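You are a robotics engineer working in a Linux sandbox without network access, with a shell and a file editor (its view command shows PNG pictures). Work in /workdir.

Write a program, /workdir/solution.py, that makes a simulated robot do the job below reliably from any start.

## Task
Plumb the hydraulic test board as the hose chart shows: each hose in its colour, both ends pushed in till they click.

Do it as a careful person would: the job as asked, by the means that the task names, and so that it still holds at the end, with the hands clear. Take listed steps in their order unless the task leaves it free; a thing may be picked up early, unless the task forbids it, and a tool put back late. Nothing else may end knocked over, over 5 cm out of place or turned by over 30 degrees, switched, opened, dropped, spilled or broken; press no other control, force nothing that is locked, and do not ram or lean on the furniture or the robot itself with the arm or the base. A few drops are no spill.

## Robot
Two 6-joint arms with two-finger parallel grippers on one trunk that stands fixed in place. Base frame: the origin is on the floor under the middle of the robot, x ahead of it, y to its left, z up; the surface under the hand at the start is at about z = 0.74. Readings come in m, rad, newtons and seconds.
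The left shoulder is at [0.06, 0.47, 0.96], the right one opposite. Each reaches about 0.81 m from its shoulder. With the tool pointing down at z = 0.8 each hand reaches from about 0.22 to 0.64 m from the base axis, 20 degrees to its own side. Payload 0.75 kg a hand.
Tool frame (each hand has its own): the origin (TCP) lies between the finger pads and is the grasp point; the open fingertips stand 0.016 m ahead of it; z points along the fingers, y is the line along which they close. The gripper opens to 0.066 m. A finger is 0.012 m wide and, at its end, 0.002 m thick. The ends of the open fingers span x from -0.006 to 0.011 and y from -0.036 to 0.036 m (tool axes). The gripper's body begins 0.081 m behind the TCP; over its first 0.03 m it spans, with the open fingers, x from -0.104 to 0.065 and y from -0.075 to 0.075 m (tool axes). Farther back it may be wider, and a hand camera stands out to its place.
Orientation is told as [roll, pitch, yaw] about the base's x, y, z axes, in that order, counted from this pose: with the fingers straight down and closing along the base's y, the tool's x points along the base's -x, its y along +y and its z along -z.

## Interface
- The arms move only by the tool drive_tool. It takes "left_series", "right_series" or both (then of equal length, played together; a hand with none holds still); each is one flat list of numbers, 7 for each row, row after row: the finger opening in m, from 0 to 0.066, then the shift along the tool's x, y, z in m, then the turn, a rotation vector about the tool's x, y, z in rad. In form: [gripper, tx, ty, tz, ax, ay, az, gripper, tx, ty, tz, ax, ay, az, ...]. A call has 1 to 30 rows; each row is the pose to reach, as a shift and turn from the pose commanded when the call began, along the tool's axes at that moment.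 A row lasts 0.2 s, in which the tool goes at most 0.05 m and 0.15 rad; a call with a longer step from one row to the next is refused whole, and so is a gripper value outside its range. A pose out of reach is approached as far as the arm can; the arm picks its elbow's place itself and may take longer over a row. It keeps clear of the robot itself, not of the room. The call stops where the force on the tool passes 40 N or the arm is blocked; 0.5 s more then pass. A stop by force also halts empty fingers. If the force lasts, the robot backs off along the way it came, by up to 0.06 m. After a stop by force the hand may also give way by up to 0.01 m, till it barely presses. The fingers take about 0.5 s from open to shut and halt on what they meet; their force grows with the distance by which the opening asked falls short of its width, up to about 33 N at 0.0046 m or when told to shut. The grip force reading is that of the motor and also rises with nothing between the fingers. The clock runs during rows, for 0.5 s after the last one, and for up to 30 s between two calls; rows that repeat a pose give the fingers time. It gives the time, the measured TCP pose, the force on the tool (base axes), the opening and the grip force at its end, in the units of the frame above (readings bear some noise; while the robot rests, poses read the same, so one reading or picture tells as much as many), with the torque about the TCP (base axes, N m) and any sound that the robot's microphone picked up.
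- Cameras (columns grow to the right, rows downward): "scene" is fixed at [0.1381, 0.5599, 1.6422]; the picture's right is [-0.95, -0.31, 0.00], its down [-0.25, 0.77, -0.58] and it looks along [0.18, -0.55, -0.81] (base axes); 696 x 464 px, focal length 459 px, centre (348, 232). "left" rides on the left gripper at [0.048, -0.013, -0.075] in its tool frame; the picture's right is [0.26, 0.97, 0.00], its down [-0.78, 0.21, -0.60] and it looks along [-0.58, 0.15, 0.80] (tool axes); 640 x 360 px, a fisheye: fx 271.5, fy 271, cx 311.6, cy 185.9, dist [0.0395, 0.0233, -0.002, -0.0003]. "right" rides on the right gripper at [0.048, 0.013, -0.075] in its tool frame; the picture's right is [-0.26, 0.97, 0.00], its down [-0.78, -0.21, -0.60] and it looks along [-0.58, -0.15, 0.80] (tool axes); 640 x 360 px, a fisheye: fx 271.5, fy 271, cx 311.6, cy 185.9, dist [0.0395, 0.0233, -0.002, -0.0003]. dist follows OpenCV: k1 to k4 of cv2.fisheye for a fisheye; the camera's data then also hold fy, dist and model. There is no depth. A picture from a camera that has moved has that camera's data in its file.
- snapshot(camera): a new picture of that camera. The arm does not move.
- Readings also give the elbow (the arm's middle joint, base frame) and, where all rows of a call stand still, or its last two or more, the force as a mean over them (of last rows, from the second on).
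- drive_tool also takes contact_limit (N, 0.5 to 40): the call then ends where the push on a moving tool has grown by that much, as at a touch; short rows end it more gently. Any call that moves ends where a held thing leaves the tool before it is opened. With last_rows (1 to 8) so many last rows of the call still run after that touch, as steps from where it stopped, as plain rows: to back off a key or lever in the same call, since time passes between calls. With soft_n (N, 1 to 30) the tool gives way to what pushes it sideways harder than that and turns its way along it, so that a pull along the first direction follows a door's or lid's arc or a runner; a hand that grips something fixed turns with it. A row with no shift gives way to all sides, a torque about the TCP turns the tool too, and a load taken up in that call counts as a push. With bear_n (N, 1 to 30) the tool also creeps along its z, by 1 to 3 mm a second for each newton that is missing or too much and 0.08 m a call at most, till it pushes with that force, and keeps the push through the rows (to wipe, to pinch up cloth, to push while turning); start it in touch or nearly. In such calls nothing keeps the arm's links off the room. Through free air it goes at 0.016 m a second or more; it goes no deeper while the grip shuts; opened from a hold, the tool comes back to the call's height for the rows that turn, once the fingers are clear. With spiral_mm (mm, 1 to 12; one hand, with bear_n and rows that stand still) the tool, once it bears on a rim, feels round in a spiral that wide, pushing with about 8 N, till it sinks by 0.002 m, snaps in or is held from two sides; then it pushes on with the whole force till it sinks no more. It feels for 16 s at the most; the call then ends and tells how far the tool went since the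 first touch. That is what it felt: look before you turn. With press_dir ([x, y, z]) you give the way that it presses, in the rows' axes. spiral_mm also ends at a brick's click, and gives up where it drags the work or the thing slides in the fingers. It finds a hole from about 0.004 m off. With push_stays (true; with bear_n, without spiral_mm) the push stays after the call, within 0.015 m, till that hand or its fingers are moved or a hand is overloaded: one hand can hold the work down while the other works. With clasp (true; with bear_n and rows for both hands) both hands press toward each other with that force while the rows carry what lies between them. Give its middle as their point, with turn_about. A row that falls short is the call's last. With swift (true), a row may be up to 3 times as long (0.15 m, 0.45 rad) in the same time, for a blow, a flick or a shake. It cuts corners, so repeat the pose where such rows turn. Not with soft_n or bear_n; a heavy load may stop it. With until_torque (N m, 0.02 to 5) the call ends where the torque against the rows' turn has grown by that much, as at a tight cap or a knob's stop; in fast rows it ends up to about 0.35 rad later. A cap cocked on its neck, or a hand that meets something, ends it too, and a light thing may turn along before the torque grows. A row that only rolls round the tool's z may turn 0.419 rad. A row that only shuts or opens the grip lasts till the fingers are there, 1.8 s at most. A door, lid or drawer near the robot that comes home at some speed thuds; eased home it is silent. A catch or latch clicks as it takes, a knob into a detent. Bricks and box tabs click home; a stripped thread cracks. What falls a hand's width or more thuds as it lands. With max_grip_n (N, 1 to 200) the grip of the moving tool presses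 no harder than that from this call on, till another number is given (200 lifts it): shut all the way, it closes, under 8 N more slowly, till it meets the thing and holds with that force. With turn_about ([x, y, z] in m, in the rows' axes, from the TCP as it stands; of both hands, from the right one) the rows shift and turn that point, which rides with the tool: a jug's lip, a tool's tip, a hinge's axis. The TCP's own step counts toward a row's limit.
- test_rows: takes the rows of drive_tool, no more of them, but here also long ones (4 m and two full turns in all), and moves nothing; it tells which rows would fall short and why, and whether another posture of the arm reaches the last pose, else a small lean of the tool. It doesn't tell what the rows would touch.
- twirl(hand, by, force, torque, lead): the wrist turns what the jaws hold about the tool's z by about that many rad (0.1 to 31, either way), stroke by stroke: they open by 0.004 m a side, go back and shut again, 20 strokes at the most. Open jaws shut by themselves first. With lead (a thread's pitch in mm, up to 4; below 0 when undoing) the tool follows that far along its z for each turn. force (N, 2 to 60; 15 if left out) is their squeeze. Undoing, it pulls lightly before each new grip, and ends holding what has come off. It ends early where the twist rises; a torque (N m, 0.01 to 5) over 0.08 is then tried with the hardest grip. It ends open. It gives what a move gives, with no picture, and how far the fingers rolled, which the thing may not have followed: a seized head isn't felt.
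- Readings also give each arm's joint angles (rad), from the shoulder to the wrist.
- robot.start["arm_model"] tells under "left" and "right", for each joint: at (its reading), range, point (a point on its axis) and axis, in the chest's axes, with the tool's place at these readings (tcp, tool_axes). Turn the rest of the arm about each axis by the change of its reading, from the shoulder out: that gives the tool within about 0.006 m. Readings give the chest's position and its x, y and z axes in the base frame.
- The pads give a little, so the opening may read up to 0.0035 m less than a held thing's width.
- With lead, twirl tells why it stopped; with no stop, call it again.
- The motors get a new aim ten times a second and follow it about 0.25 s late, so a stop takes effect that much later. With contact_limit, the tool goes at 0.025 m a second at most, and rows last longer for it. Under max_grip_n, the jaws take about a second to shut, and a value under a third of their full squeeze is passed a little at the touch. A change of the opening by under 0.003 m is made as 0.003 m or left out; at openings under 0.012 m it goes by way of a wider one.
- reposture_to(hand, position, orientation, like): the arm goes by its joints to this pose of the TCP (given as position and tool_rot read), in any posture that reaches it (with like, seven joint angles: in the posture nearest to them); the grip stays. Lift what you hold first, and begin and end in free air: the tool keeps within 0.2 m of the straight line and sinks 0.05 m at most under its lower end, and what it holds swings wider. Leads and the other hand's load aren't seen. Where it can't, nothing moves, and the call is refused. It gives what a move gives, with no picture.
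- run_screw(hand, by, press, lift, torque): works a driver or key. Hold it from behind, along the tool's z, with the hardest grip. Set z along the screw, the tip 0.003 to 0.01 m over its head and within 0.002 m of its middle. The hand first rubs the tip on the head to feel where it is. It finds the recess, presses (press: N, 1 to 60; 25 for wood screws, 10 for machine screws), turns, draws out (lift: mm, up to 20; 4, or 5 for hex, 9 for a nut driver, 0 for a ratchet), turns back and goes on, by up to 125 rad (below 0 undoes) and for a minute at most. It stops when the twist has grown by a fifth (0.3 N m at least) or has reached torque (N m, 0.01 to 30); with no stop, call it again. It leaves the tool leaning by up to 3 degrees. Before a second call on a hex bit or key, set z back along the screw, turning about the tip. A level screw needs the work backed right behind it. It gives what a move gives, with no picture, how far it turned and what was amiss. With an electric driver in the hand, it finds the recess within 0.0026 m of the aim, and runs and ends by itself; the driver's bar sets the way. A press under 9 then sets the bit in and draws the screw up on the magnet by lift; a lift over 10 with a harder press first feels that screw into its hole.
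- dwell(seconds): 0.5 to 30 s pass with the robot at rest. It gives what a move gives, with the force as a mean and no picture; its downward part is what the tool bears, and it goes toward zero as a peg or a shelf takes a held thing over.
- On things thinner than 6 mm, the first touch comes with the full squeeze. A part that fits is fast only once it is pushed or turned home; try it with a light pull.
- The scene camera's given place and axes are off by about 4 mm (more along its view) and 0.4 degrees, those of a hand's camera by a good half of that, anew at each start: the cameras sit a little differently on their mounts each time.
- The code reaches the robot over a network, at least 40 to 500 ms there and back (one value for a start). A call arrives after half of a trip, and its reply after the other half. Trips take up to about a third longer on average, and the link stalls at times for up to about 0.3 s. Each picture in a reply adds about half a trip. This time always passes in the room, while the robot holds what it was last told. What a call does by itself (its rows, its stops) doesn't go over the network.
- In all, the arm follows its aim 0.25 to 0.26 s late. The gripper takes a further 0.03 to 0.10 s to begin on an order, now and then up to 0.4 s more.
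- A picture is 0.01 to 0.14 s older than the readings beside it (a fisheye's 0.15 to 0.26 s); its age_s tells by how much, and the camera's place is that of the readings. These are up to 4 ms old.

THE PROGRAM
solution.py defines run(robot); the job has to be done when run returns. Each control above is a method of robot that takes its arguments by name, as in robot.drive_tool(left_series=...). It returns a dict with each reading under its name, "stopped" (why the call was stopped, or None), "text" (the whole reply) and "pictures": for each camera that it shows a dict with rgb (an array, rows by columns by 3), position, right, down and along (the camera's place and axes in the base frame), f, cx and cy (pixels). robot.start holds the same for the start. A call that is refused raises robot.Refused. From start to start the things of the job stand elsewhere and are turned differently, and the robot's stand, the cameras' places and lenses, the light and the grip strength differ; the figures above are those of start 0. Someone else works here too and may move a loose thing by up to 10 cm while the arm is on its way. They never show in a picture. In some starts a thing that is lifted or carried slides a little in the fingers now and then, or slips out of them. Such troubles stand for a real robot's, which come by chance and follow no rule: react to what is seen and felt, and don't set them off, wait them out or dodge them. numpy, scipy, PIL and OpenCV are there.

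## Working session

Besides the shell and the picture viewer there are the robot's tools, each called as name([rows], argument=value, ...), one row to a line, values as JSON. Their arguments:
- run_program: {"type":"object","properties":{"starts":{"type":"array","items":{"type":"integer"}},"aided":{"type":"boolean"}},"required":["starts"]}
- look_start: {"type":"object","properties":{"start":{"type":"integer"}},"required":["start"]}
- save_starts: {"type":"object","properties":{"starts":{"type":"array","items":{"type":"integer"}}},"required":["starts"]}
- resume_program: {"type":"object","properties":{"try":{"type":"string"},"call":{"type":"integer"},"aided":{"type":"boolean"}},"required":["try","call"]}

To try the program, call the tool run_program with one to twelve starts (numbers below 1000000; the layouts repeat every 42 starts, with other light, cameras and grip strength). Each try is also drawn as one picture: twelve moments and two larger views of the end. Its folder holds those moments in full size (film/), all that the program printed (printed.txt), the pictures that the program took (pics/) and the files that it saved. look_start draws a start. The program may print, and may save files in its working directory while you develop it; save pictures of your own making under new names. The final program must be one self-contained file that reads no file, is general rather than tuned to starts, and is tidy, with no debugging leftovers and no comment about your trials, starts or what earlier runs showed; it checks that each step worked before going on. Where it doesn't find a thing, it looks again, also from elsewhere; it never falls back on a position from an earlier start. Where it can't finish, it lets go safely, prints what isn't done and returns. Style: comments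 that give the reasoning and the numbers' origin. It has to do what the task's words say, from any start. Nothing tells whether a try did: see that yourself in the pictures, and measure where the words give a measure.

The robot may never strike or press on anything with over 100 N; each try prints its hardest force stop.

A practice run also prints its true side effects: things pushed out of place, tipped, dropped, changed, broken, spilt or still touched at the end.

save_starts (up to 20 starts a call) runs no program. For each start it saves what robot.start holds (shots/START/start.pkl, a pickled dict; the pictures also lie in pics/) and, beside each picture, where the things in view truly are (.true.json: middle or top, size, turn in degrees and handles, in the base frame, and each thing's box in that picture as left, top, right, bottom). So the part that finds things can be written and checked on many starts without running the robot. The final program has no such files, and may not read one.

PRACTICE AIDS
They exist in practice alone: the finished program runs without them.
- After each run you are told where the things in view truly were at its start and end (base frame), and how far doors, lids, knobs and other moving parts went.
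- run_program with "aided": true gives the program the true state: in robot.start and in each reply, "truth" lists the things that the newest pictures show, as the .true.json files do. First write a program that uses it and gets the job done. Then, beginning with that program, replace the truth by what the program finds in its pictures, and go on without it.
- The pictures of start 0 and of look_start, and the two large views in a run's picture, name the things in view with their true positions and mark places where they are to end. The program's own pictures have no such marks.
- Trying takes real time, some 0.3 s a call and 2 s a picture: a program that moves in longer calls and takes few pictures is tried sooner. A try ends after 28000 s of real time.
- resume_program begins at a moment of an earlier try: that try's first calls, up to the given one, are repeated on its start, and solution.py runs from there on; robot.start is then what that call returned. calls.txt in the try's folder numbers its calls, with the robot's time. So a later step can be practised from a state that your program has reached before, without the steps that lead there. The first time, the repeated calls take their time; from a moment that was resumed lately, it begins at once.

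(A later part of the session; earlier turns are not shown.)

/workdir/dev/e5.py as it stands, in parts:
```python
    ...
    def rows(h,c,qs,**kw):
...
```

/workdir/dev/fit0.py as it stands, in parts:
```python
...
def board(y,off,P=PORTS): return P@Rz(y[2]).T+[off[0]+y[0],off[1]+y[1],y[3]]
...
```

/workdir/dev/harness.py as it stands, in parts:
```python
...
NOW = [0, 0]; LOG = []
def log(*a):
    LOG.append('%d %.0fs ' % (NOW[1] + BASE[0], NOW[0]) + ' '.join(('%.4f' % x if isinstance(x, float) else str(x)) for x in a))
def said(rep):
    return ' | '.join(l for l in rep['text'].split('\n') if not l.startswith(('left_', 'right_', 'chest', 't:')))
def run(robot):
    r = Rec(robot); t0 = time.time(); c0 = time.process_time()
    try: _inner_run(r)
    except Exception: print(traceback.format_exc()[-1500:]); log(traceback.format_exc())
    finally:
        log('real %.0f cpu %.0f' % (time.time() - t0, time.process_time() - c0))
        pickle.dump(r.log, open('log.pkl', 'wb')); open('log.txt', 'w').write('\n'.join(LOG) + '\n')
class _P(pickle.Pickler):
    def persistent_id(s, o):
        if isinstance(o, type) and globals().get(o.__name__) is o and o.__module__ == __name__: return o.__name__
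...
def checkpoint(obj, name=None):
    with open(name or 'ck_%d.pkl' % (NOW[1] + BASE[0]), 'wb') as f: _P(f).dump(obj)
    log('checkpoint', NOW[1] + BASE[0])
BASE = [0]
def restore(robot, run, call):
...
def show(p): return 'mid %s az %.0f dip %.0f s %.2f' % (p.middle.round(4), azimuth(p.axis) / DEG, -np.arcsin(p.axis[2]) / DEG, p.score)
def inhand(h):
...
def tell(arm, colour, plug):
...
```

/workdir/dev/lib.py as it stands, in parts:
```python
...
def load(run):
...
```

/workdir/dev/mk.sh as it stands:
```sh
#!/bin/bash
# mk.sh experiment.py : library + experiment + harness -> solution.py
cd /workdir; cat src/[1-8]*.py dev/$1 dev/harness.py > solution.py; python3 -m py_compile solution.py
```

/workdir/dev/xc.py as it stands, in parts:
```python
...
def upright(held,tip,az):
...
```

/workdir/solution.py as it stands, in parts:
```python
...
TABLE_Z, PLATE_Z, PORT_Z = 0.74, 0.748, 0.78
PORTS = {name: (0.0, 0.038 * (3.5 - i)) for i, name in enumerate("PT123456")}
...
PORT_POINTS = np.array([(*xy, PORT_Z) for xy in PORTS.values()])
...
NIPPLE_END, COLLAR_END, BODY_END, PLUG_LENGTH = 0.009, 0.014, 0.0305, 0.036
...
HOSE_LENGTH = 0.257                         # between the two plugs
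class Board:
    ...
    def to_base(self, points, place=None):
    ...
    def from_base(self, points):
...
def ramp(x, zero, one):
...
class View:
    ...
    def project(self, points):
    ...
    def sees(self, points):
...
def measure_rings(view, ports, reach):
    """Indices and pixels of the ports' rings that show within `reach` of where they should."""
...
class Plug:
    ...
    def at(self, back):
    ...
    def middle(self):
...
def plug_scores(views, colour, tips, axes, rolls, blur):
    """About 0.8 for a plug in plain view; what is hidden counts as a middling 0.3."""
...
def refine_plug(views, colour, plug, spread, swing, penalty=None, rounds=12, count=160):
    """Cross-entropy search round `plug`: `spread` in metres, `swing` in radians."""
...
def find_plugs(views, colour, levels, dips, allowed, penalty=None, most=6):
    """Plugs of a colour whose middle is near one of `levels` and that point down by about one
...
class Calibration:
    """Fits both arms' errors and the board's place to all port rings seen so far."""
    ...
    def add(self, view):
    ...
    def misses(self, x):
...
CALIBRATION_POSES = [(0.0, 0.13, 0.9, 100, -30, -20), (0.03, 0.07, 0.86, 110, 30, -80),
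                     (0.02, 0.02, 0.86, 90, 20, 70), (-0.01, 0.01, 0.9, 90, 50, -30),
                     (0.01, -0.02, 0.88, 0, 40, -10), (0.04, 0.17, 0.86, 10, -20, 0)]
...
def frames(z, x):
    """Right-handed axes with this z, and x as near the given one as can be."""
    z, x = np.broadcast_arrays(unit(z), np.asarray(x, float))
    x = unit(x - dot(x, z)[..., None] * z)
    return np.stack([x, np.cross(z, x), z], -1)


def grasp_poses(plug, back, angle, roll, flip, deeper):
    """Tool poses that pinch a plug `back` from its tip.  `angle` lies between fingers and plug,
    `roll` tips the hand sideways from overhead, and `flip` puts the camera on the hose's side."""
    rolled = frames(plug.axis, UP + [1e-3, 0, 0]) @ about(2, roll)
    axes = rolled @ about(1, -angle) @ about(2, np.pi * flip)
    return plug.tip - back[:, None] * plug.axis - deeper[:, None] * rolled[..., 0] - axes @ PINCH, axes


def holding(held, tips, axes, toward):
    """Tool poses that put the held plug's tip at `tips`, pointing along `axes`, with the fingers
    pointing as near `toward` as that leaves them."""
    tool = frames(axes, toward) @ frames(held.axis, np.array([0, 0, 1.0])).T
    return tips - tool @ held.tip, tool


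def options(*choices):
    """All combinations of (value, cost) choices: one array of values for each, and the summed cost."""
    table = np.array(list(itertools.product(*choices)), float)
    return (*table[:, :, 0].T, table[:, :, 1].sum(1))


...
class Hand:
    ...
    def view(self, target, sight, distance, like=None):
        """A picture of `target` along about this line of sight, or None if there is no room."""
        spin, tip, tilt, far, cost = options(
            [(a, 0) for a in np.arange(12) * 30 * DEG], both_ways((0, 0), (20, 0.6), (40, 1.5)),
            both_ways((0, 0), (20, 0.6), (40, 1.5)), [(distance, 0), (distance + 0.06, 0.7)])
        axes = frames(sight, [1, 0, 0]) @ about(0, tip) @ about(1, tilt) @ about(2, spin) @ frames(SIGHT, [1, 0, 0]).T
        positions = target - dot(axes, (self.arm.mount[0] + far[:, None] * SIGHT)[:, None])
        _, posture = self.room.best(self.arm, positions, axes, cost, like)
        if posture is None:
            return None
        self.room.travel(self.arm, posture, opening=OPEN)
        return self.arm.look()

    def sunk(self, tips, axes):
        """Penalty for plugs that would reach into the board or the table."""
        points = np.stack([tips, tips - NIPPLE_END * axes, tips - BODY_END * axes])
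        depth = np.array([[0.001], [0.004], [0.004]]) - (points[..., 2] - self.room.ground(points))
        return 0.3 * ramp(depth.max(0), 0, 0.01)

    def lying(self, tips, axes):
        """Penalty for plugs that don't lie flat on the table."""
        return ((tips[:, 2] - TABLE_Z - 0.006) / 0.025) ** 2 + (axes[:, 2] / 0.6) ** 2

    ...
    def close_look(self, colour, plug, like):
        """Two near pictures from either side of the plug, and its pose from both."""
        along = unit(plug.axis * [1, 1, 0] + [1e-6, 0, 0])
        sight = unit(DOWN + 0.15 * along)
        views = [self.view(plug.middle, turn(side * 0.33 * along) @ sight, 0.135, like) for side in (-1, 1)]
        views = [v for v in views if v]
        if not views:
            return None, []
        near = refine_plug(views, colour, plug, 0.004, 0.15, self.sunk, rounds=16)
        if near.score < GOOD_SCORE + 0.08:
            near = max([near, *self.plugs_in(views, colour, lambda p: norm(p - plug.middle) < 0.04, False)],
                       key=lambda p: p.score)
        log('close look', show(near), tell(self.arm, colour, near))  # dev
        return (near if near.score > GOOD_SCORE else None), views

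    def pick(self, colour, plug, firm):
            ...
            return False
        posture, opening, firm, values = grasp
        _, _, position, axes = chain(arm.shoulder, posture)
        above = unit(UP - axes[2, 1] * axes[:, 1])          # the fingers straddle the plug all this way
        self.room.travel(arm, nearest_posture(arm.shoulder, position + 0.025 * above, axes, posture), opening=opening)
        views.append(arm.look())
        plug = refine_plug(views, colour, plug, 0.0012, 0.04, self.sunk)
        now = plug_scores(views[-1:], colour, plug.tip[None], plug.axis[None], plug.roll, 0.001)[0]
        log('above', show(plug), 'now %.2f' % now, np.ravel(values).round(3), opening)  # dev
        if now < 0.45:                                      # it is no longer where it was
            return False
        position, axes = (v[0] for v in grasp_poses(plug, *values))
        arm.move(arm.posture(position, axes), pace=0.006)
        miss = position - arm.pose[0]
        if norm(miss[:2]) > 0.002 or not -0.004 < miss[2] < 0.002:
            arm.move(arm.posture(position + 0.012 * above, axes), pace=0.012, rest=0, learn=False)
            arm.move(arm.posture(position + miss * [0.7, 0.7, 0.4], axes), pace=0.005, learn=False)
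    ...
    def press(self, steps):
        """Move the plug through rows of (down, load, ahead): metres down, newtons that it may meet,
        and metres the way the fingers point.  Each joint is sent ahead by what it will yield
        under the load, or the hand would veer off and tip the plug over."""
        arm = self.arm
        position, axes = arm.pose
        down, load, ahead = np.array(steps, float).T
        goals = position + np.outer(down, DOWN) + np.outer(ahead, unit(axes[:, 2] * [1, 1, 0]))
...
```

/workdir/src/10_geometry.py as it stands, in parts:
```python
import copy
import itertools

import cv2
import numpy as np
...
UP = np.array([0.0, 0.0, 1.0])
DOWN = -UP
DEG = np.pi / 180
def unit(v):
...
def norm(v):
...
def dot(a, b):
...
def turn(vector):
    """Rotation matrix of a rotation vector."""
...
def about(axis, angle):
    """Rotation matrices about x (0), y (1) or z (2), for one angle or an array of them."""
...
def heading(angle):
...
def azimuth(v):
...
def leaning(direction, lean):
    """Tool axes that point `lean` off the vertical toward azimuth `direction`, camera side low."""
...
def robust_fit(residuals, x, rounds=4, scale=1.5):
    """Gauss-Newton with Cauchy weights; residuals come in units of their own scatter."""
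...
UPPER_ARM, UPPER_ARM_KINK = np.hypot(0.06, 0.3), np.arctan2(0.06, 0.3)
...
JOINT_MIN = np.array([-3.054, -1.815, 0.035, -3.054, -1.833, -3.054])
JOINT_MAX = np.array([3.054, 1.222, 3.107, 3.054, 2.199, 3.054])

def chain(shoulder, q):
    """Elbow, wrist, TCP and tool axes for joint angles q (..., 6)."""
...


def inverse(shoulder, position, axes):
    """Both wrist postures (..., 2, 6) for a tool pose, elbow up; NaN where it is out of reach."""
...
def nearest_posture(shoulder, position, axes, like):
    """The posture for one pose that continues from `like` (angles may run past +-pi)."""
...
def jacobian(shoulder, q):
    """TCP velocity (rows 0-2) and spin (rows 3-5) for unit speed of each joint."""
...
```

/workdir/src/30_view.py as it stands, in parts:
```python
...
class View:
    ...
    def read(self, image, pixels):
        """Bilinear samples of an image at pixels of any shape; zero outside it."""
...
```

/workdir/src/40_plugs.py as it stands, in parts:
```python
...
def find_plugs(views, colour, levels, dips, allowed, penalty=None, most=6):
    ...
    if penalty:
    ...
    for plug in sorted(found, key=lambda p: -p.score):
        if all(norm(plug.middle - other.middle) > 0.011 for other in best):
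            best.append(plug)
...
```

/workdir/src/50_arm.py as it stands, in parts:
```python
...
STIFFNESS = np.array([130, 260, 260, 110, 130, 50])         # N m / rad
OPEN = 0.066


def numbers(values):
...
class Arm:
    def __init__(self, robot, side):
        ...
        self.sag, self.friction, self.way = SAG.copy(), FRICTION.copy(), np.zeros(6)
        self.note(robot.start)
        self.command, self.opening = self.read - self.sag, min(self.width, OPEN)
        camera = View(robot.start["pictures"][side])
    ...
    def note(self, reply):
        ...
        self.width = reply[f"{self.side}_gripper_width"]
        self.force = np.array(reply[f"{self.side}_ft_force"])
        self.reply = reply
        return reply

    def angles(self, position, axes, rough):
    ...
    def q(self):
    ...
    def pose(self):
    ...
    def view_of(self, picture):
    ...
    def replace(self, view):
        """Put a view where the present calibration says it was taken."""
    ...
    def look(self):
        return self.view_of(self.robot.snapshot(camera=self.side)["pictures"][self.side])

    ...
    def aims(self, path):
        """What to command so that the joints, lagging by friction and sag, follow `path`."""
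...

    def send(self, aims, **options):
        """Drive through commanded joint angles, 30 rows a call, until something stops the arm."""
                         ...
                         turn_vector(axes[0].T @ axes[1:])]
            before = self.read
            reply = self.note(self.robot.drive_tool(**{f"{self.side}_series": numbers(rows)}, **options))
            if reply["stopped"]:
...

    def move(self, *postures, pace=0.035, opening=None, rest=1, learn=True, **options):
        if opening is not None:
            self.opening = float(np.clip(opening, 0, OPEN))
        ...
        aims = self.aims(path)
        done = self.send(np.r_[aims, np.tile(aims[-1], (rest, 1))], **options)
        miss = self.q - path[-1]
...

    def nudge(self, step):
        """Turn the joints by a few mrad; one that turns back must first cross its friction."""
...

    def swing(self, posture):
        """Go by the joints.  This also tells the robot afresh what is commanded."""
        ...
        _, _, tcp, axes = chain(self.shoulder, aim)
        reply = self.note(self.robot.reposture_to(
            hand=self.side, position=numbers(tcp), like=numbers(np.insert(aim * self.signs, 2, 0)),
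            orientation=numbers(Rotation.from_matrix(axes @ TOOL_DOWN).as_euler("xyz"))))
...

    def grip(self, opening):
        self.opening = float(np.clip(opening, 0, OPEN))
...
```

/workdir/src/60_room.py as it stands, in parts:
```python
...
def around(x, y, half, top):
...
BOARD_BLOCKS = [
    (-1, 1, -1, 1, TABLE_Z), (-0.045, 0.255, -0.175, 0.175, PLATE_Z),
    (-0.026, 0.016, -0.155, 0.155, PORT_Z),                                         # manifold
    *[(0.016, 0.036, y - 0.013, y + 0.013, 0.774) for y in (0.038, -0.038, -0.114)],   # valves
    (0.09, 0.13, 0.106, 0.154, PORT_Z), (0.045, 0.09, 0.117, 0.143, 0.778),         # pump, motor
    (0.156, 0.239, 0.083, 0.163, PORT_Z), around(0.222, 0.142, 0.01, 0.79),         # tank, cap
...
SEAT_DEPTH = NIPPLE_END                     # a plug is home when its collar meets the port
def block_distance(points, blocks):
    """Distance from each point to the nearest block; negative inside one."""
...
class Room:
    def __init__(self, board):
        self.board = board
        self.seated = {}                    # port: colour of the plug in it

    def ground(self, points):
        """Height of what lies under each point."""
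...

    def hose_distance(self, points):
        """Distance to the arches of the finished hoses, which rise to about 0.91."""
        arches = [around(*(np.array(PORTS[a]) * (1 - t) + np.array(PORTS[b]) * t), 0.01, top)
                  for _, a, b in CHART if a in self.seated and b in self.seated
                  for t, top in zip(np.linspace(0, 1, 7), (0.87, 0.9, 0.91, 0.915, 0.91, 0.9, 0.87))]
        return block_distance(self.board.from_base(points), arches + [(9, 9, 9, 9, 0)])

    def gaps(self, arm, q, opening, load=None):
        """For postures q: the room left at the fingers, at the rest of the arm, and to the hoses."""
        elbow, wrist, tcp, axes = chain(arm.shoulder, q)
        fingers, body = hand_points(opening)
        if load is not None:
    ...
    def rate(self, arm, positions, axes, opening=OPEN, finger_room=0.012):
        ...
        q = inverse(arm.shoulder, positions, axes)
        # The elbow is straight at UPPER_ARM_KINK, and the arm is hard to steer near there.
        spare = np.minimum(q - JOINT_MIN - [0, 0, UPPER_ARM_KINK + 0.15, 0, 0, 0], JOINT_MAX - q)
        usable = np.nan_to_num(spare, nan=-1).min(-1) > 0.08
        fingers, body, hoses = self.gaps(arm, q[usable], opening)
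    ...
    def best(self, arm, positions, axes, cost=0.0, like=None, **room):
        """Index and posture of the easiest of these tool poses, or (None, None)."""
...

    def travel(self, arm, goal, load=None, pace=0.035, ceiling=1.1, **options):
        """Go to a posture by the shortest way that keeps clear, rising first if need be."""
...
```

View /workdir/v/a.png

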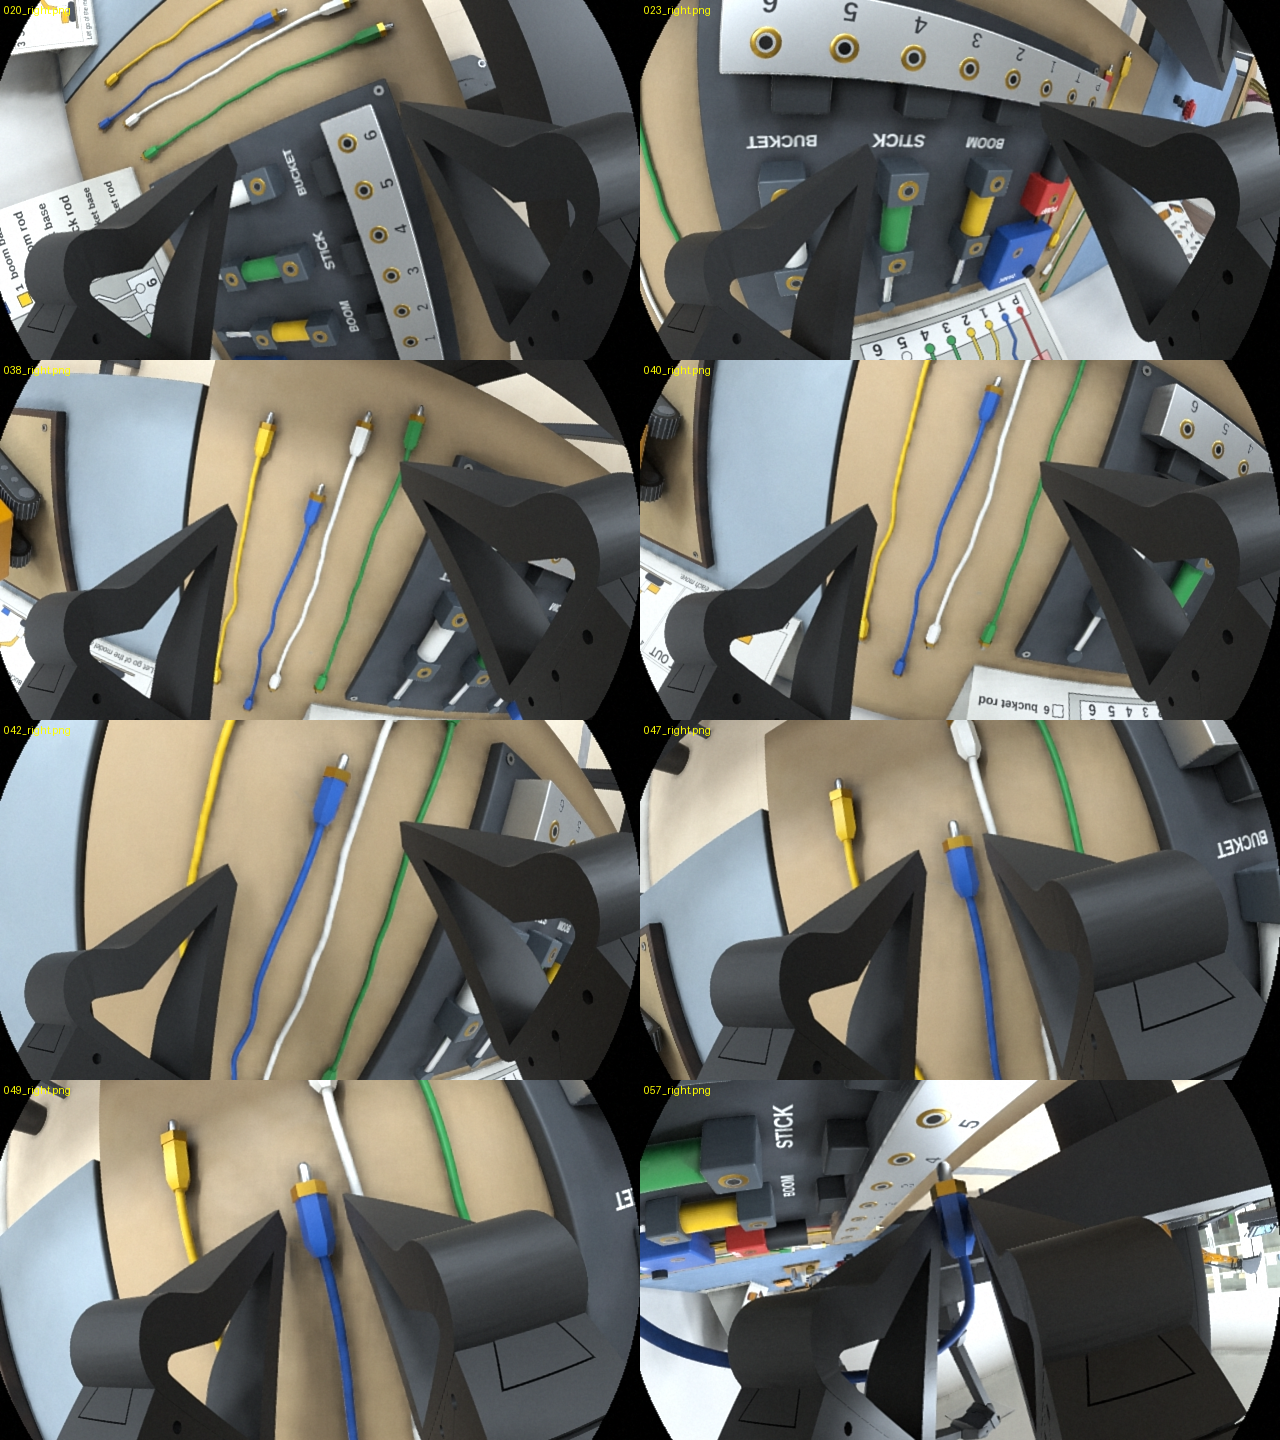

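```bash
cd /workdir; cp -r src /tmp/src_old; python3 - <<'EOF'
import re
p='src/50_arm.py'; s=open(p).read()
# drop nudge
a=s.index('    def nudge('); b=s.index('    def swing(')
s=s[:a]+s[b:]
s=s.replace('''        self.note(robot.start)
        self.command''','''        self.sounds = []                    # what the microphone has picked up
        self.note(robot.start)
        self.command''')
s=s.replace('''        self.reply = reply
        return reply
''','''        self.reply = reply  # dev
        return reply

    def call(self, control, **arguments):
        reply = getattr(self.robot, control)(**arguments)
        for line in reply["text"].splitlines():
            if line.startswith("heard"):
                self.sounds += re.findall("snap|pop", line)
                log('HEARD', line)  # dev
        if reply.get("stopped"): log('STOPPED', said(reply)[:200])  # dev
        return reply
''')
s=s.replace('self.robot.snapshot(camera=self.side)','self.call("snapshot", camera=self.side)')
s=s.replace('self.note(self.robot.drive_tool(**{f"{self.side}_series": numbers(rows)}, **options))','self.note(self.call("drive_tool", **{f"{self.side}_series": numbers(rows)}))')
s=s.replace('            before = self.read\n','')
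s=s.replace('def send(self, aims, **options):','def send(self, aims):')
s=s.replace('''self.note(self.robot.reposture_to(
            hand=self.side''','''self.note(self.call(
            "reposture_to", hand=self.side''')
s=s.replace('''    def move(self, *postures, pace=0.035, opening=None, rest=1, learn=True, **options):
''','''    def move(self, *postures, pace=0.035, opening=None, rest=1, learn=True):
        """Go through postures and stand still for `rest` rows.  Tells whether the arm got there."""
        if not np.isfinite(postures).all():
            return False
''')
s=s.replace('(rest, 1))], **options)','(rest, 1))])')
s=s.replace('''        self.force = np.array(reply[f"{self.side}_ft_force"])
''','''        self.force = np.array(reply[f"{self.side}_ft_force"])  # dev
''')
s=s.replace('OPEN = 0.066\n','''OPEN = 0.066
SETTLE = 3      # rows of rest before a picture, which is up to 0.26 s older than its readings
''')
open(p,'w').write(s)
p='src/10_geometry.py'; s=open(p).read()
s=s.replace('import itertools\n','import itertools\nimport re\n')
open(p,'w').write(s)
p='src/40_plugs.py'; s=open(p).read()
s=s.replace('> 0.011 for other in best','> (0.011 if plug.axis @ other.axis > 0 else 0.02) for other in best')
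open(p,'w').write(s)
EOF
grep -n "heard" -r runs/02[3-6]*/log.txt | head -3; python3 - <<'EOF'
import pickle
L=pickle.load(open('/workdir/runs/023_start5/log.pkl','rb'))
for n,kw,r in L:
    if isinstance(r,dict) and 'snap' in r['text'] and n!='snapshot': print(r['text']); print(r.keys())
print([r['text'] for n,kw,r in L if n=='snapshot'][0]); print([r.keys() for n,kw,r in L if n=='snapshot'][0])
EOF
```

```text
t: 96.1
left_position: [0.3294, 0.4272, 0.9849]
left_tool_rot: [0.059, -0.014, -0.021]
left_ft_force: [1.2, -0.1, -0.3]
left_torque: [-0.02, 0.04, 0.02]
left_gripper_width: 0.0659
left_grip_force: 0.1
left_joint angles: [0.202, -0.25, 0.0, 2.094, -0.063, 1.297, 0.197]
left_elbow: [0.0441, 0.4731, 1.265]
right_position: [0.3031, -0.0419, 0.7976]
right_tool_rot: [-0.035, -0.89, 2.351]
right_ft_force: [12.9, 15.2, -13.6]
right_torque: [0.13, -0.04, 0.11]
right_gripper_width: 0.012
right_grip_force: 33.6
right_joint angles: [0.733, 0.775, 0.0, 1.569, 1.045, 1.115, -2.25]
right_elbow: [0.2479, -0.301, 1.1328]
right joints allow a turn about the tool's z of: [5.236, -0.698]
chest position: [0.0002, 0.0001, 0.9599]
chest axes: [[1.0, 0.0, -0.0001], [0.0, 1.0, -0.0002], [0.0001, 0.0002, 1.0]]
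heard: snap
dict_keys(['stopped', 'text', 't', 'left_position', 'left_tool_rot', 'left_ft_force', 'left_torque', 'left_gripper_width', 'left_grip_force', 'left_joint angles', 'left_elbow', 'right_position', 'right_tool_rot', 'right_ft_force', 'right_torque', 'right_gripper_width', 'right_grip_force', 'right_joint angles', 'right_elbow', "right joints allow a turn about the tool's z of", 'chest position', 'chest axes', 'heard', 'truth', 'pictures'])
taken
dict_keys(['stopped', 'text', 'taken', 'truth', 'pictures'])
```

```bash
cd /workdir; python3 - <<'EOF'
p='src/50_arm.py'; s=open(p).read()
s=s.replace('''        for line in reply["text"].splitlines():
            if line.startswith("heard"):
                self.sounds += re.findall("snap|pop", line)
                log('HEARD', line)  # dev
''','''        self.sounds += [word for word in ("snap", "pop") if word in str(reply.get("heard"))]
        if reply.get("heard"): log('HEARD', reply["heard"])  # dev
''')
open(p,'w').write(s)
p='src/10_geometry.py'; s=open(p).read()
s=s.replace('import re\n','')
open(p,'w').write(s)

p='src/60_room.py'; s=open(p).read()
s=s.replace('''        self.seated = {}                    # port: colour of the plug in it
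''','''        self.seated = {}                    # port: colour of the plug in it
        self.trailing = None                # port and loose end of a hose that is half done
''')
a=s.index('    def hose_distance'); b=s.index('    def gaps')
s=s[:a]+'''    def hose_distance(self, points):
        """Distance to the arches of the hoses on the board, which rise to about 0.91."""
        spans = [(PORTS[a], PORTS[b], (0.87, 0.9, 0.91, 0.915, 0.91, 0.9, 0.87))
                 for _, a, b in CHART if a in self.seated and b in self.seated]
        if self.trailing:
            port, end = self.trailing
            spans.append((PORTS[port], self.board.from_base(end)[:2], (0.86, 0.875, 0.87, 0.85, 0.82, 0.78, 0)))
        arches = [around(*xy, 0.01, top) for a, b, tops in spans for xy, top in zip(np.linspace(a, b, 7), tops)]
        return block_distance(self.board.from_base(points), arches + [(9, 9, 9, 9, 0)])

'''+s[b:]
a=s.index('    def travel')
s=s[:a]+'''    def travel(self, arm, goal, load=None, heights=(0, 1.1), **options):
        """Go to a posture by the shortest way that keeps clear.  If need be the hand first rises,
        to somewhere between `heights`; with a lower one above zero it has to."""
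        def raised(q, height):
            _, _, tcp, axes = chain(arm.shoulder, q)
            for pull in (0, 0.03, 0.06, 0.1, 0.15):
                lifted = tcp + max(height - tcp[2], 0) * UP + pull * unit((arm.shoulder - tcp) * [1, 1, 0])
                p = nearest_posture(arm.shoulder, lifted, axes, q)
                if np.all(spare_range(p) > 0.05) and np.abs(p - q).max() < 1.2:
                    return p
            return q

        def trouble(stops):
            path = np.concatenate([arm.line(a, b, 10) for a, b in zip([arm.q, *stops], stops)])
            fingers, body, hoses = self.gaps(arm, path, max(arm.width, options.get("opening", 0)), load)
            steps = norm(np.diff(chain(arm.shoulder, np.r_[arm.q[None], path])[2], axis=0))
            steps += 0.1 * np.abs(np.diff(np.r_[arm.q[None], path], axis=0)).max(1)
            gap = np.minimum(fingers, body)
            return steps @ (1 + 20 * ramp(gap, 0.025, 0) ** 2 + 500 * ramp(gap, 0.002, -0.01)
                            + 30 * ramp(hoses, 0.02, -0.01))

        low = max(heights[0], min(arm.pose[0][2], chain(arm.shoulder, goal)[2][2]))
        levels = [h for h in (0.82, 0.86, 0.9, 0.95, 1.01, 1.06) if low < h < heights[1]]
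        ways = [[raised(arm.q, h), raised(goal, h), goal] for h in levels]
        if not (heights[0] and ways):
            ways.append([goal])
        if heights[1] > 1:
            ways += [[raised(arm.q, h), arm.home, raised(goal, h), goal] for h in levels[-2:] or [0]]
        stops = min(ways, key=trouble)
        stops = [b for a, b in zip([arm.q, *stops], stops) if np.abs(a - b).max() > 1e-3] or [goal]
        if trouble(stops) > 4: log('TROUBLE', trouble(stops), len(stops))  # dev
        return arm.move(*stops, **options)
'''
s=s.replace('''        # The elbow is straight at UPPER_ARM_KINK, and the arm is hard to steer near there.
        spare = np.minimum(q - JOINT_MIN - [0, 0, UPPER_ARM_KINK + 0.15, 0, 0, 0], JOINT_MAX - q)
''','''        spare = spare_range(q)
''')
open(p,'w').write(s)
p='src/10_geometry.py'; s=open(p).read()
s=s.replace('''def chain(shoulder, q):''','''def spare_range(q):
    """How far each joint is from its limits.  The elbow is straight at UPPER_ARM_KINK, and the
    arm is hard to steer near there."""
    return np.minimum(q - JOINT_MIN - [0, 0, UPPER_ARM_KINK + 0.15, 0, 0, 0], JOINT_MAX - q)


def chain(shoulder, q):''')
open(p,'w').write(s)
EOF
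cat > src/70_hand.py <<'EOF'


# ------------------------------------------------------------------ one hand's skills
# A plug lies level and goes in upright.  Pinched with the fingers at 52 degrees to it, the hand
# clears the table at the pick by its one camera, and the board at the port by the other.

FIRM_ANGLE, FIRM_BACK = 52 * DEG, 0.0235    # the grip for plugging: angle, distance from the tip
PINCH = np.array([0.0, 0, 0.0137])          # where a plug's axis crosses the pads, tool frame
STRADDLE, NARROW = 0.024, 0.017             # openings that leave 6 and 2.5 mm on each side of a plug
SIGHT = unit([-0.26, 0, 1])                 # the camera sees freely this way, past the fingertips
GOOD_SCORE = 0.58
LYING_Z = 0.0061                            # height of a plug's axis when it lies on a flat of its collar
COLOURS = sorted({colour for colour, _, _ in CHART})
ASLEEP = (0, 0.92)                          # heights for a plug whose other end is in a port


def frames(z, x):
    """Right-handed axes with this z, and x as near the given one as can be."""
    z, x = np.broadcast_arrays(unit(z), np.asarray(x, float))
    x = unit(x - dot(x, z)[..., None] * z)
    return np.stack([x, np.cross(z, x), z], -1)


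def dipping(direction, dip):
    return np.cos(dip)[..., None] * heading(direction) + np.sin(dip)[..., None] * DOWN


def level(v):
    return unit(v * np.array([1, 1, 0]) + [1e-9, 0, 0])


def grasp_poses(plug, back, angle, roll, flip, deeper):
    """Tool poses that pinch a plug `back` from its tip.  `angle` lies between fingers and plug,
    `roll` tips the hand sideways from overhead, and `flip` puts the camera on the hose's side."""
    rolled = frames(plug.axis, UP + [1e-3, 0, 0]) @ about(2, roll)
    axes = rolled @ about(1, -angle) @ about(2, np.pi * flip)
    return plug.tip - back[:, None] * plug.axis - deeper[:, None] * rolled[..., 0] - axes @ PINCH, axes


def holding(held, tips, axes, toward):
    """Tool poses that put the held plug's tip at `tips`, pointing along `axes`, with the fingers
    pointing as near `toward` as that leaves them."""
    tool = frames(axes, toward) @ frames(held.axis, np.array([0, 0, 1.0])).T
    return tips - tool @ held.tip, tool


def downward(axes, roll):
    """The way down across each axis, turned about it by `roll`."""
    return (frames(axes, DOWN) @ about(2, roll))[..., 0]


def options(*choices):
    """All combinations of (value, cost) choices: one array of values for each, and the summed cost."""
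    table = np.array(list(itertools.product(*choices)), float)
    return (*table[:, :, 0].T, table[:, :, 1].sum(1))


def both_ways(*choices):
    return [(sign * degrees * DEG, cost) for degrees, cost in choices for sign in ((1, -1) if degrees else (1,))]


def clearance(points, others):
    """Level distance from each point to the nearest of the others."""
    return np.min(norm((points[..., None, :] - others)[..., :2]), -1, initial=1.0)


def hose_shows(view, points):
    pixels = view.project(points)
    return np.max([view.read(view.colour(c), pixels) for c in COLOURS], 0) * view.read(view.free, pixels) > 0.5


class Hand:
    def __init__(self, arm, room):
        self.arm, self.room, self.board = arm, room, room.board
        self.held, self.colour = None, None     # the plug in the fingers, in the tool frame
        self.firm = False                       # whether that is the grip for plugging
        self.hoses = self.lumps = np.zeros((0, 3))      # what lies on this hand's side of the table

    def spot(self, x, outward, z=TABLE_Z):
        """A point of the board frame, with y counted toward this hand's side."""
        return self.board.to_base(np.stack(np.broadcast_arrays(x, outward * self.arm.outward, z), -1))

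    def go_home(self):
        self.room.travel(self.arm, self.arm.home, self.held)

    def shift(self, by, pace=0.012, **more):
        position, axes = self.arm.pose
        return self.arm.move(self.arm.posture(position + by, axes), pace=pace, **more)

    def shifted(self, posture, by):
        _, _, position, axes = chain(self.arm.shoulder, posture)
        return nearest_posture(self.arm.shoulder, position + by, axes, posture)

    def carried(self):
        """The held plug in the base frame."""
        position, axes = self.arm.pose
        return Plug(position + axes @ self.held.tip, axes @ self.held.axis, 1, self.held.roll)

    # -------------------------------------------------------------- finding

    def view(self, target, sight, distance, like=None):
        """A picture of `target` along about this line of sight, or None if there is no room."""
        spin, tip, tilt, far, cost = options(
            [(a, 0) for a in np.arange(12) * 30 * DEG], both_ways((0, 0), (20, 0.6), (40, 1.5)),
            both_ways((0, 0), (20, 0.6), (40, 1.5)), [(distance, 0), (distance + 0.06, 0.7)])
        axes = frames(sight, [1, 0, 0]) @ about(0, tip) @ about(1, tilt) @ about(2, spin) @ frames(SIGHT, [1, 0, 0]).T
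        positions = target - dot(axes, (self.arm.mount[0] + far[:, None] * SIGHT)[:, None])
        _, posture = self.room.best(self.arm, positions, axes, cost, like)
        if posture is None:
            return None
        self.room.travel(self.arm, posture, opening=OPEN, rest=SETTLE)
        return self.arm.look()

    def survey(self):
        """Look over this side of the table and note where hoses and their thicker plugs lie."""
        view = self.view(self.spot(-0.01, 0.28), DOWN, 0.26, self.arm.home)
        if view:
            grid = self.spot(*np.meshgrid(np.arange(-0.09, 0.3, 0.002), np.arange(0.18, 0.38, 0.002)), TABLE_Z + 0.004)
            shows = hose_shows(view, grid)
            self.hoses = grid[shows][::2]
            self.lumps = grid[cv2.erode(shows.astype(np.uint8), np.ones((4, 4), np.uint8), borderValue=0) > 0]
        return view

    def sunk(self, tips, axes):
        """Penalty for plugs that would reach into the board or the table."""
        points = np.stack([tips, tips - NIPPLE_END * axes, tips - BODY_END * axes])
        depth = np.array([[0.001], [0.004], [0.004]]) - (points[..., 2] - self.room.ground(points))
        return 0.3 * ramp(depth.max(0), 0, 0.01)

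    def lying(self, tips, axes):
        """Penalty for plugs that don't lie flat on the table."""
        return ((tips[:, 2] - TABLE_Z - LYING_Z) / 0.025) ** 2 + (axes[:, 2] / 0.6) ** 2

    def loose(self, points):
        """Which points are over the table and apart from every plug that is home."""
        seated = np.reshape([self.board.port(name) for name in self.room.seated], (-1, 3))
        x, y, _ = self.board.from_base(points).T
        return (np.abs(y) < 0.5) & (x > -0.15) & (x < 0.4) & ((clearance(points, seated) > 0.014) | (points[:, 2] < 0.77))

    def plugs_in(self, views, colour, allowed=None, flat=False):
        def passes(points):
            return self.loose(points) & (allowed(points) if allowed else True)

        levels, dips = ([0.746], [0]) if flat else ([0.746, 0.758, 0.772, 0.786, 0.8], [0, 0.45, 0.9])
        plugs = find_plugs(views, colour, levels, dips, passes, self.lying if flat else self.sunk)
        return [p for p in plugs if passes(p.middle[None])[0]]

    def close_look(self, colour, plug, like):
        """Two near pictures from either side of the plug, and its pose from both."""
        along = level(plug.axis)
        sight = unit(DOWN + 0.15 * along)
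        views = [self.view(plug.middle, turn(side * 0.33 * along) @ sight, 0.14, like) for side in (-1, 1)]
        views = [v for v in views if v]
        if not views:
            return None, []
        near = refine_plug(views, colour, plug, 0.004, 0.15, self.sunk, rounds=16)
        if near.score < GOOD_SCORE + 0.08:
            near = max([near, *self.plugs_in(views, colour, lambda p: norm(p - plug.middle) < 0.04)],
                       key=lambda p: p.score)
        log('  close look', show(near), tell(self.arm, colour, near))  # dev
        return (near if near.score > GOOD_SCORE else None), views

    def crowded(self, views, plug, opening):
        """Whether another hose runs alongside where the fingers would sweep it up with the plug."""
        if plug.at(FIRM_BACK)[2] > TABLE_Z + 0.012 or self.room.ground(plug.middle) > TABLE_Z:
            return False
        back, aside = np.meshgrid(np.linspace(0.016, 0.034, 7), np.linspace(0.0082, opening / 2 + 0.0015, 5))
        across = np.cross(UP, level(plug.axis))
        for side in (-across, across):
            points = (plug.at(back[..., None]) + aside[..., None] * side) * [1, 1, 0] + (TABLE_Z + 0.003) * UP
            view = max(views, key=lambda v: (v.position - plug.middle) @ side)
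            if hose_shows(view, points).any(0).mean() > 0.5:
                return True
        return False

    # -------------------------------------------------------------- picking

    def grasp_for(self, plug, firm, views=()):
        """The best grasp as (posture, opening, whether it serves for plugging, its values), or None."""
        rolls = both_ways((0, 0), (15, 0.3), (30, 0.6), (45, 1.2), (60, 1.8))
        choices = [[(FIRM_BACK, 0)], [(FIRM_ANGLE, 0), (57 * DEG, 1)], rolls, [(0, 0)]] if firm else [
            [(FIRM_BACK, 0), (0.03, 0.4), (0.042, 1.5), (0.055, 2.5)],
            [(a * DEG, cost) for a, cost in ((52, 0), (70, 0), (90, 0), (110, 0.1), (128, 0.3), (35, 0.5))],
            rolls, [(0, 0), (1, 0.1)]]
        *values, cost = options(*choices, [(0.004, 0), (0.002, 0.2), (0, 0.4)])
        # The fingertips may just touch what the plug lies on, even if it seems to lie a little low.
        body = plug.at(FIRM_BACK)
        low = min(0, body[2] - self.room.ground(body) - LYING_Z) - 0.001
        ways = [(opening, low) for opening in (STRADDLE, NARROW) if not (views and self.crowded(views, plug, opening))]
        if len(ways) < 2: log('  crowded', len(ways))  # dev
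        if not firm:
            # Fingertips that stay 3 mm up pass over a hose, and still get the plug's widest line.
            ways += [(STRADDLE, low + 0.004), (STRADDLE, low)]
        for opening, room in ways:
            index, posture = self.room.best(self.arm, *grasp_poses(plug, *values), cost,
                                            opening=opening, finger_room=room)
            if posture is not None:
                return posture, opening, firm, [v[index:index + 1] for v in values]
        return self.grasp_for(plug, False, views) if firm else None

    def pick(self, colour, plug, firm):
        """Take hold of a plug that was seen about there, for plugging if `firm` and if it can be."""
        arm = self.arm
        grasp = self.grasp_for(plug, firm)
        plug, views = self.close_look(colour, plug, grasp[0] if grasp else None)
        trailing, self.room.trailing = self.room.trailing, None     # the fingers go round this hose
        try:
            grasp = plug and self.grasp_for(plug, firm, views)
            return bool(grasp) and self.take(colour, plug, views, *grasp)
        finally:
            self.room.trailing = None if self.held else trailing

    def take(self, colour, plug, views, posture, opening, firm, values):
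        arm = self.arm
        fingers = chain(arm.shoulder, posture)[3][:, 1]
        above = unit(UP - fingers[2] * fingers)             # the fingers straddle the plug all this way
        self.room.travel(arm, self.shifted(posture, 0.025 * above), opening=opening, rest=SETTLE)
        views.append(arm.look())
        plug = refine_plug(views, colour, plug, 0.0012, 0.04, self.sunk)
        now = plug_scores(views[-1:], colour, plug.tip[None], plug.axis[None], plug.roll, 0.001)[0]
        log('  above', show(plug), 'now %.2f' % now, 'firm' if firm else 'LOOSE', (np.ravel(values) * [1000, 57.3, 57.3, 1, 1000]).round(), opening, posture.round(2))  # dev
        if now < 0.45:                                      # it is no longer where it was
            return False
        position, axes = (v[0] for v in grasp_poses(plug, *values))
        arm.move(arm.posture(position, axes), pace=0.006, rest=SETTLE)
        miss = position - arm.pose[0]
        if norm(miss[:2]) > 0.002 or not -0.004 < miss[2] < 0.002:
            arm.move(arm.posture(position + 0.012 * above, axes), pace=0.012, rest=0, learn=False)
            arm.move(arm.posture(position + miss * [0.7, 0.7, 0.4], axes), pace=0.005, rest=SETTLE, learn=False)
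        views.append(arm.look())
        plug = refine_plug(views, colour, plug, 0.001, 0.03, self.sunk)
        position, axes = views[-1].tool
        arm.grip(0)
        # The pads draw the plug onto their middle plane.
        self.held = Plug((plug.tip - position) @ axes * [1, 0, 1], plug.axis @ axes * [1, 0, 1], roll=plug.roll)
        self.colour, self.firm = colour, firm and arm.width > 0.0095
        log('  picked', show(plug), tell(arm, colour, plug), 'miss', (miss * 1000).round(1), inhand(self.held), 'y %.1f' % ((plug.at(0.023) - position) @ axes[:, 1] * 1000), 'w', arm.width)  # dev
        if not 0.001 < arm.width < 0.0135:                  # nothing, or a hose along with the plug
            self.let_go(above)
            return False
        self.lumps = self.lumps[norm(self.lumps - plug.middle) > 0.025]
        self.shift(0.03 * above, rest=0)
        return self.still_held()

    def still_held(self):
        if self.arm.width < 0.001:
            log('LOST')  # dev
            self.held = None
        return self.held is not None

    def let_go(self, away):
        self.arm.grip(STRADDLE)
        self.held = None
        self.shift(0.035 * away, rest=0)

    # -------------------------------------------------------------- carrying and laying down

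    def dangle(self, over, pointing, heights=(0, 1.1)):
        """Lift the held end till the other hangs just above `over`.  That end hangs 0.2 m lower,
        and from 0.13 m behind a level plug to 0.06 m behind an upright one."""
        swing, dip, roll, cost = options(
            both_ways((0, 0), (20, 0.3), (40, 0.8), (70, 2)), [(d * DEG, 0) for d in (0, 20, 45, 65)],
            both_ways((0, 0), (25, 0.3), (50, 0.8)))
        direction = azimuth(pointing) + swing
        axes = dipping(direction, dip)
        tips = over + heading(direction) * (0.13 - 0.045 * dip)[:, None] + 0.215 * UP
        _, posture = self.room.best(self.arm, *holding(self.held, tips, axes, downward(axes, roll)), cost,
                                    opening=STRADDLE)
        if posture is None: log('NO DANGLE')  # dev
        if posture is not None:
            self.room.travel(self.arm, posture, self.held, heights, pace=0.025, rest=2)
            log('  dangle', show(self.carried()), posture.round(2))  # dev
        return self.still_held()

    def place_for(self, middles, directions, cost):
        """The posture that lays the held plug down at the best of these places, and that plug."""
        which, roll, extra = options(list(enumerate(cost)), both_ways((0, 0), (15, 0.3), (30, 0.8), (45, 1.5)))
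        axes, middles = heading(directions[which.astype(int)]), middles[which.astype(int)]
        tips = middles * [1, 1, 0] + np.outer(self.room.ground(middles) + LYING_Z, UP) + axes * PLUG_LENGTH / 2
        positions, tools = holding(self.held, tips, axes, downward(axes, roll))
        for lift in (0.001, 0.004, 0.008, 0.016):
            index, posture = self.room.best(self.arm, positions + lift * UP, tools, extra,
                                            opening=STRADDLE, finger_room=0)
            if posture is not None:
                return posture, Plug(tips[index], axes[index], 1)
        return None, None

    def lay(self, middles, directions, cost, tethered=False, heights=(0, 1.1)):
        """Lay the held plug down, the hose in line behind it.  Gives the plug as it should lie."""
        posture, plug = self.place_for(middles, directions, cost)
        if posture is None:
            log('NO PLACE')  # dev
            return None
        if not tethered:
            tail = plug.middle - 0.22 * plug.axis
            if not self.dangle(tail * [1, 1, 0] + self.room.ground(tail) * UP, plug.axis, heights):
                return None
        self.room.travel(self.arm, self.shifted(posture, 0.03 * UP), self.held, ASLEEP, pace=0.025, rest=0)
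        self.arm.move(posture, pace=0.008)
        if not self.still_held():
            return None
        self.let_go(UP)
        log('  laid', show(plug), posture.round(2))  # dev
        self.lumps = np.r_[self.lumps, plug.at(np.linspace(0.01, 0.03, 3)[:, None])]
        return plug

    def park(self, heights=(0, 1.1)):
        """Lay a free hose on this side like the others: plug toward the robot, in a clear place,
        as far out as the table allows, where loose ends won't land on it."""
        x, y, swing, cost = options([(x, 0) for x in np.arange(-0.03, 0.09, 0.02)],
                                    [(y, 12 * (0.36 - y)) for y in np.arange(0.22, 0.365, 0.02)], [(0, 0)])
        middles, direction = self.spot(x, y), self.board.place[2] + np.pi + swing
        lane = middles[:, None] - heading(direction)[:, None] * np.arange(0.03, 0.16, 0.015)[:, None]
        cost += (4 * ramp(clearance(middles, self.hoses), 0.028, 0.01) + 4 * ramp(clearance(middles, self.lumps), 0.045, 0.02)
                 + 1.5 * ramp(clearance(lane, self.lumps).min(1), 0.025, 0.01))
        return self.lay(middles, direction, cost, heights=heights)

    def landings(self, name, reach):
        """Places, directions and costs for the loose end of a hose that is in this port.  Hoses on
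        the table run across it, which does no harm; other plugs and the board's blocks do."""
        directions = self.board.place[2] + self.arm.outward * np.arange(60, 110, 4) * DEG
        middles = self.board.port(name) * [1, 1, 0] + reach * heading(directions) + (TABLE_Z + LYING_Z) * UP
        local = self.board.from_base(middles)
        return middles, directions, (
            3 * ramp(clearance(middles, self.lumps), 0.045, 0.015) + 8 * np.abs(local[:, 0] - 0.02)
            + 2 * ramp(block_distance(local, BOARD_BLOCKS[2:]), 0.04, 0) + 3 * ramp(local[:, 0], -0.02, -0.06))

    def put_aside(self, anchor):
        """Lay the held plug where it can be taken afresh; `anchor` is the port of its other end."""
        plug = self.lay(*self.landings(anchor, 0.21), tethered=True) if anchor else self.park()
        if self.held:
            self.set_down()
        return plug

    def set_down(self):
        """Lower the held plug to whatever is under it, as far as there is room, and let go."""
        path = [self.shifted(self.arm.q, drop * DOWN) for drop in np.arange(0, 0.3, 0.005)]
        fingers, body, _ = self.room.gaps(self.arm, np.nan_to_num(path), STRADDLE, self.held)
        clear = np.cumprod(np.isfinite(path).all(1) & (np.minimum(fingers, body) > 0.004))
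        if clear.sum() > 1:
            self.arm.move(path[clear.sum() - 1], pace=0.02)
        self.let_go(UP)

    # -------------------------------------------------------------- plugging

    def port_posture(self, name, other_end):
        """The posture with the held plug home in this port.  The hand leans over its own side,
        and the hose, which runs to `other_end`, should pass beside the hand's broad rail."""
        arm, port = self.arm, self.board.port(name)
        directions = -arm.outward * np.arange(0, 135, 5) * DEG
        positions, axes = holding(self.held, port + SEAT_DEPTH * DOWN, DOWN, heading(directions))
        # With the wrist stretched, small steps of the tool take large ones of its joints.
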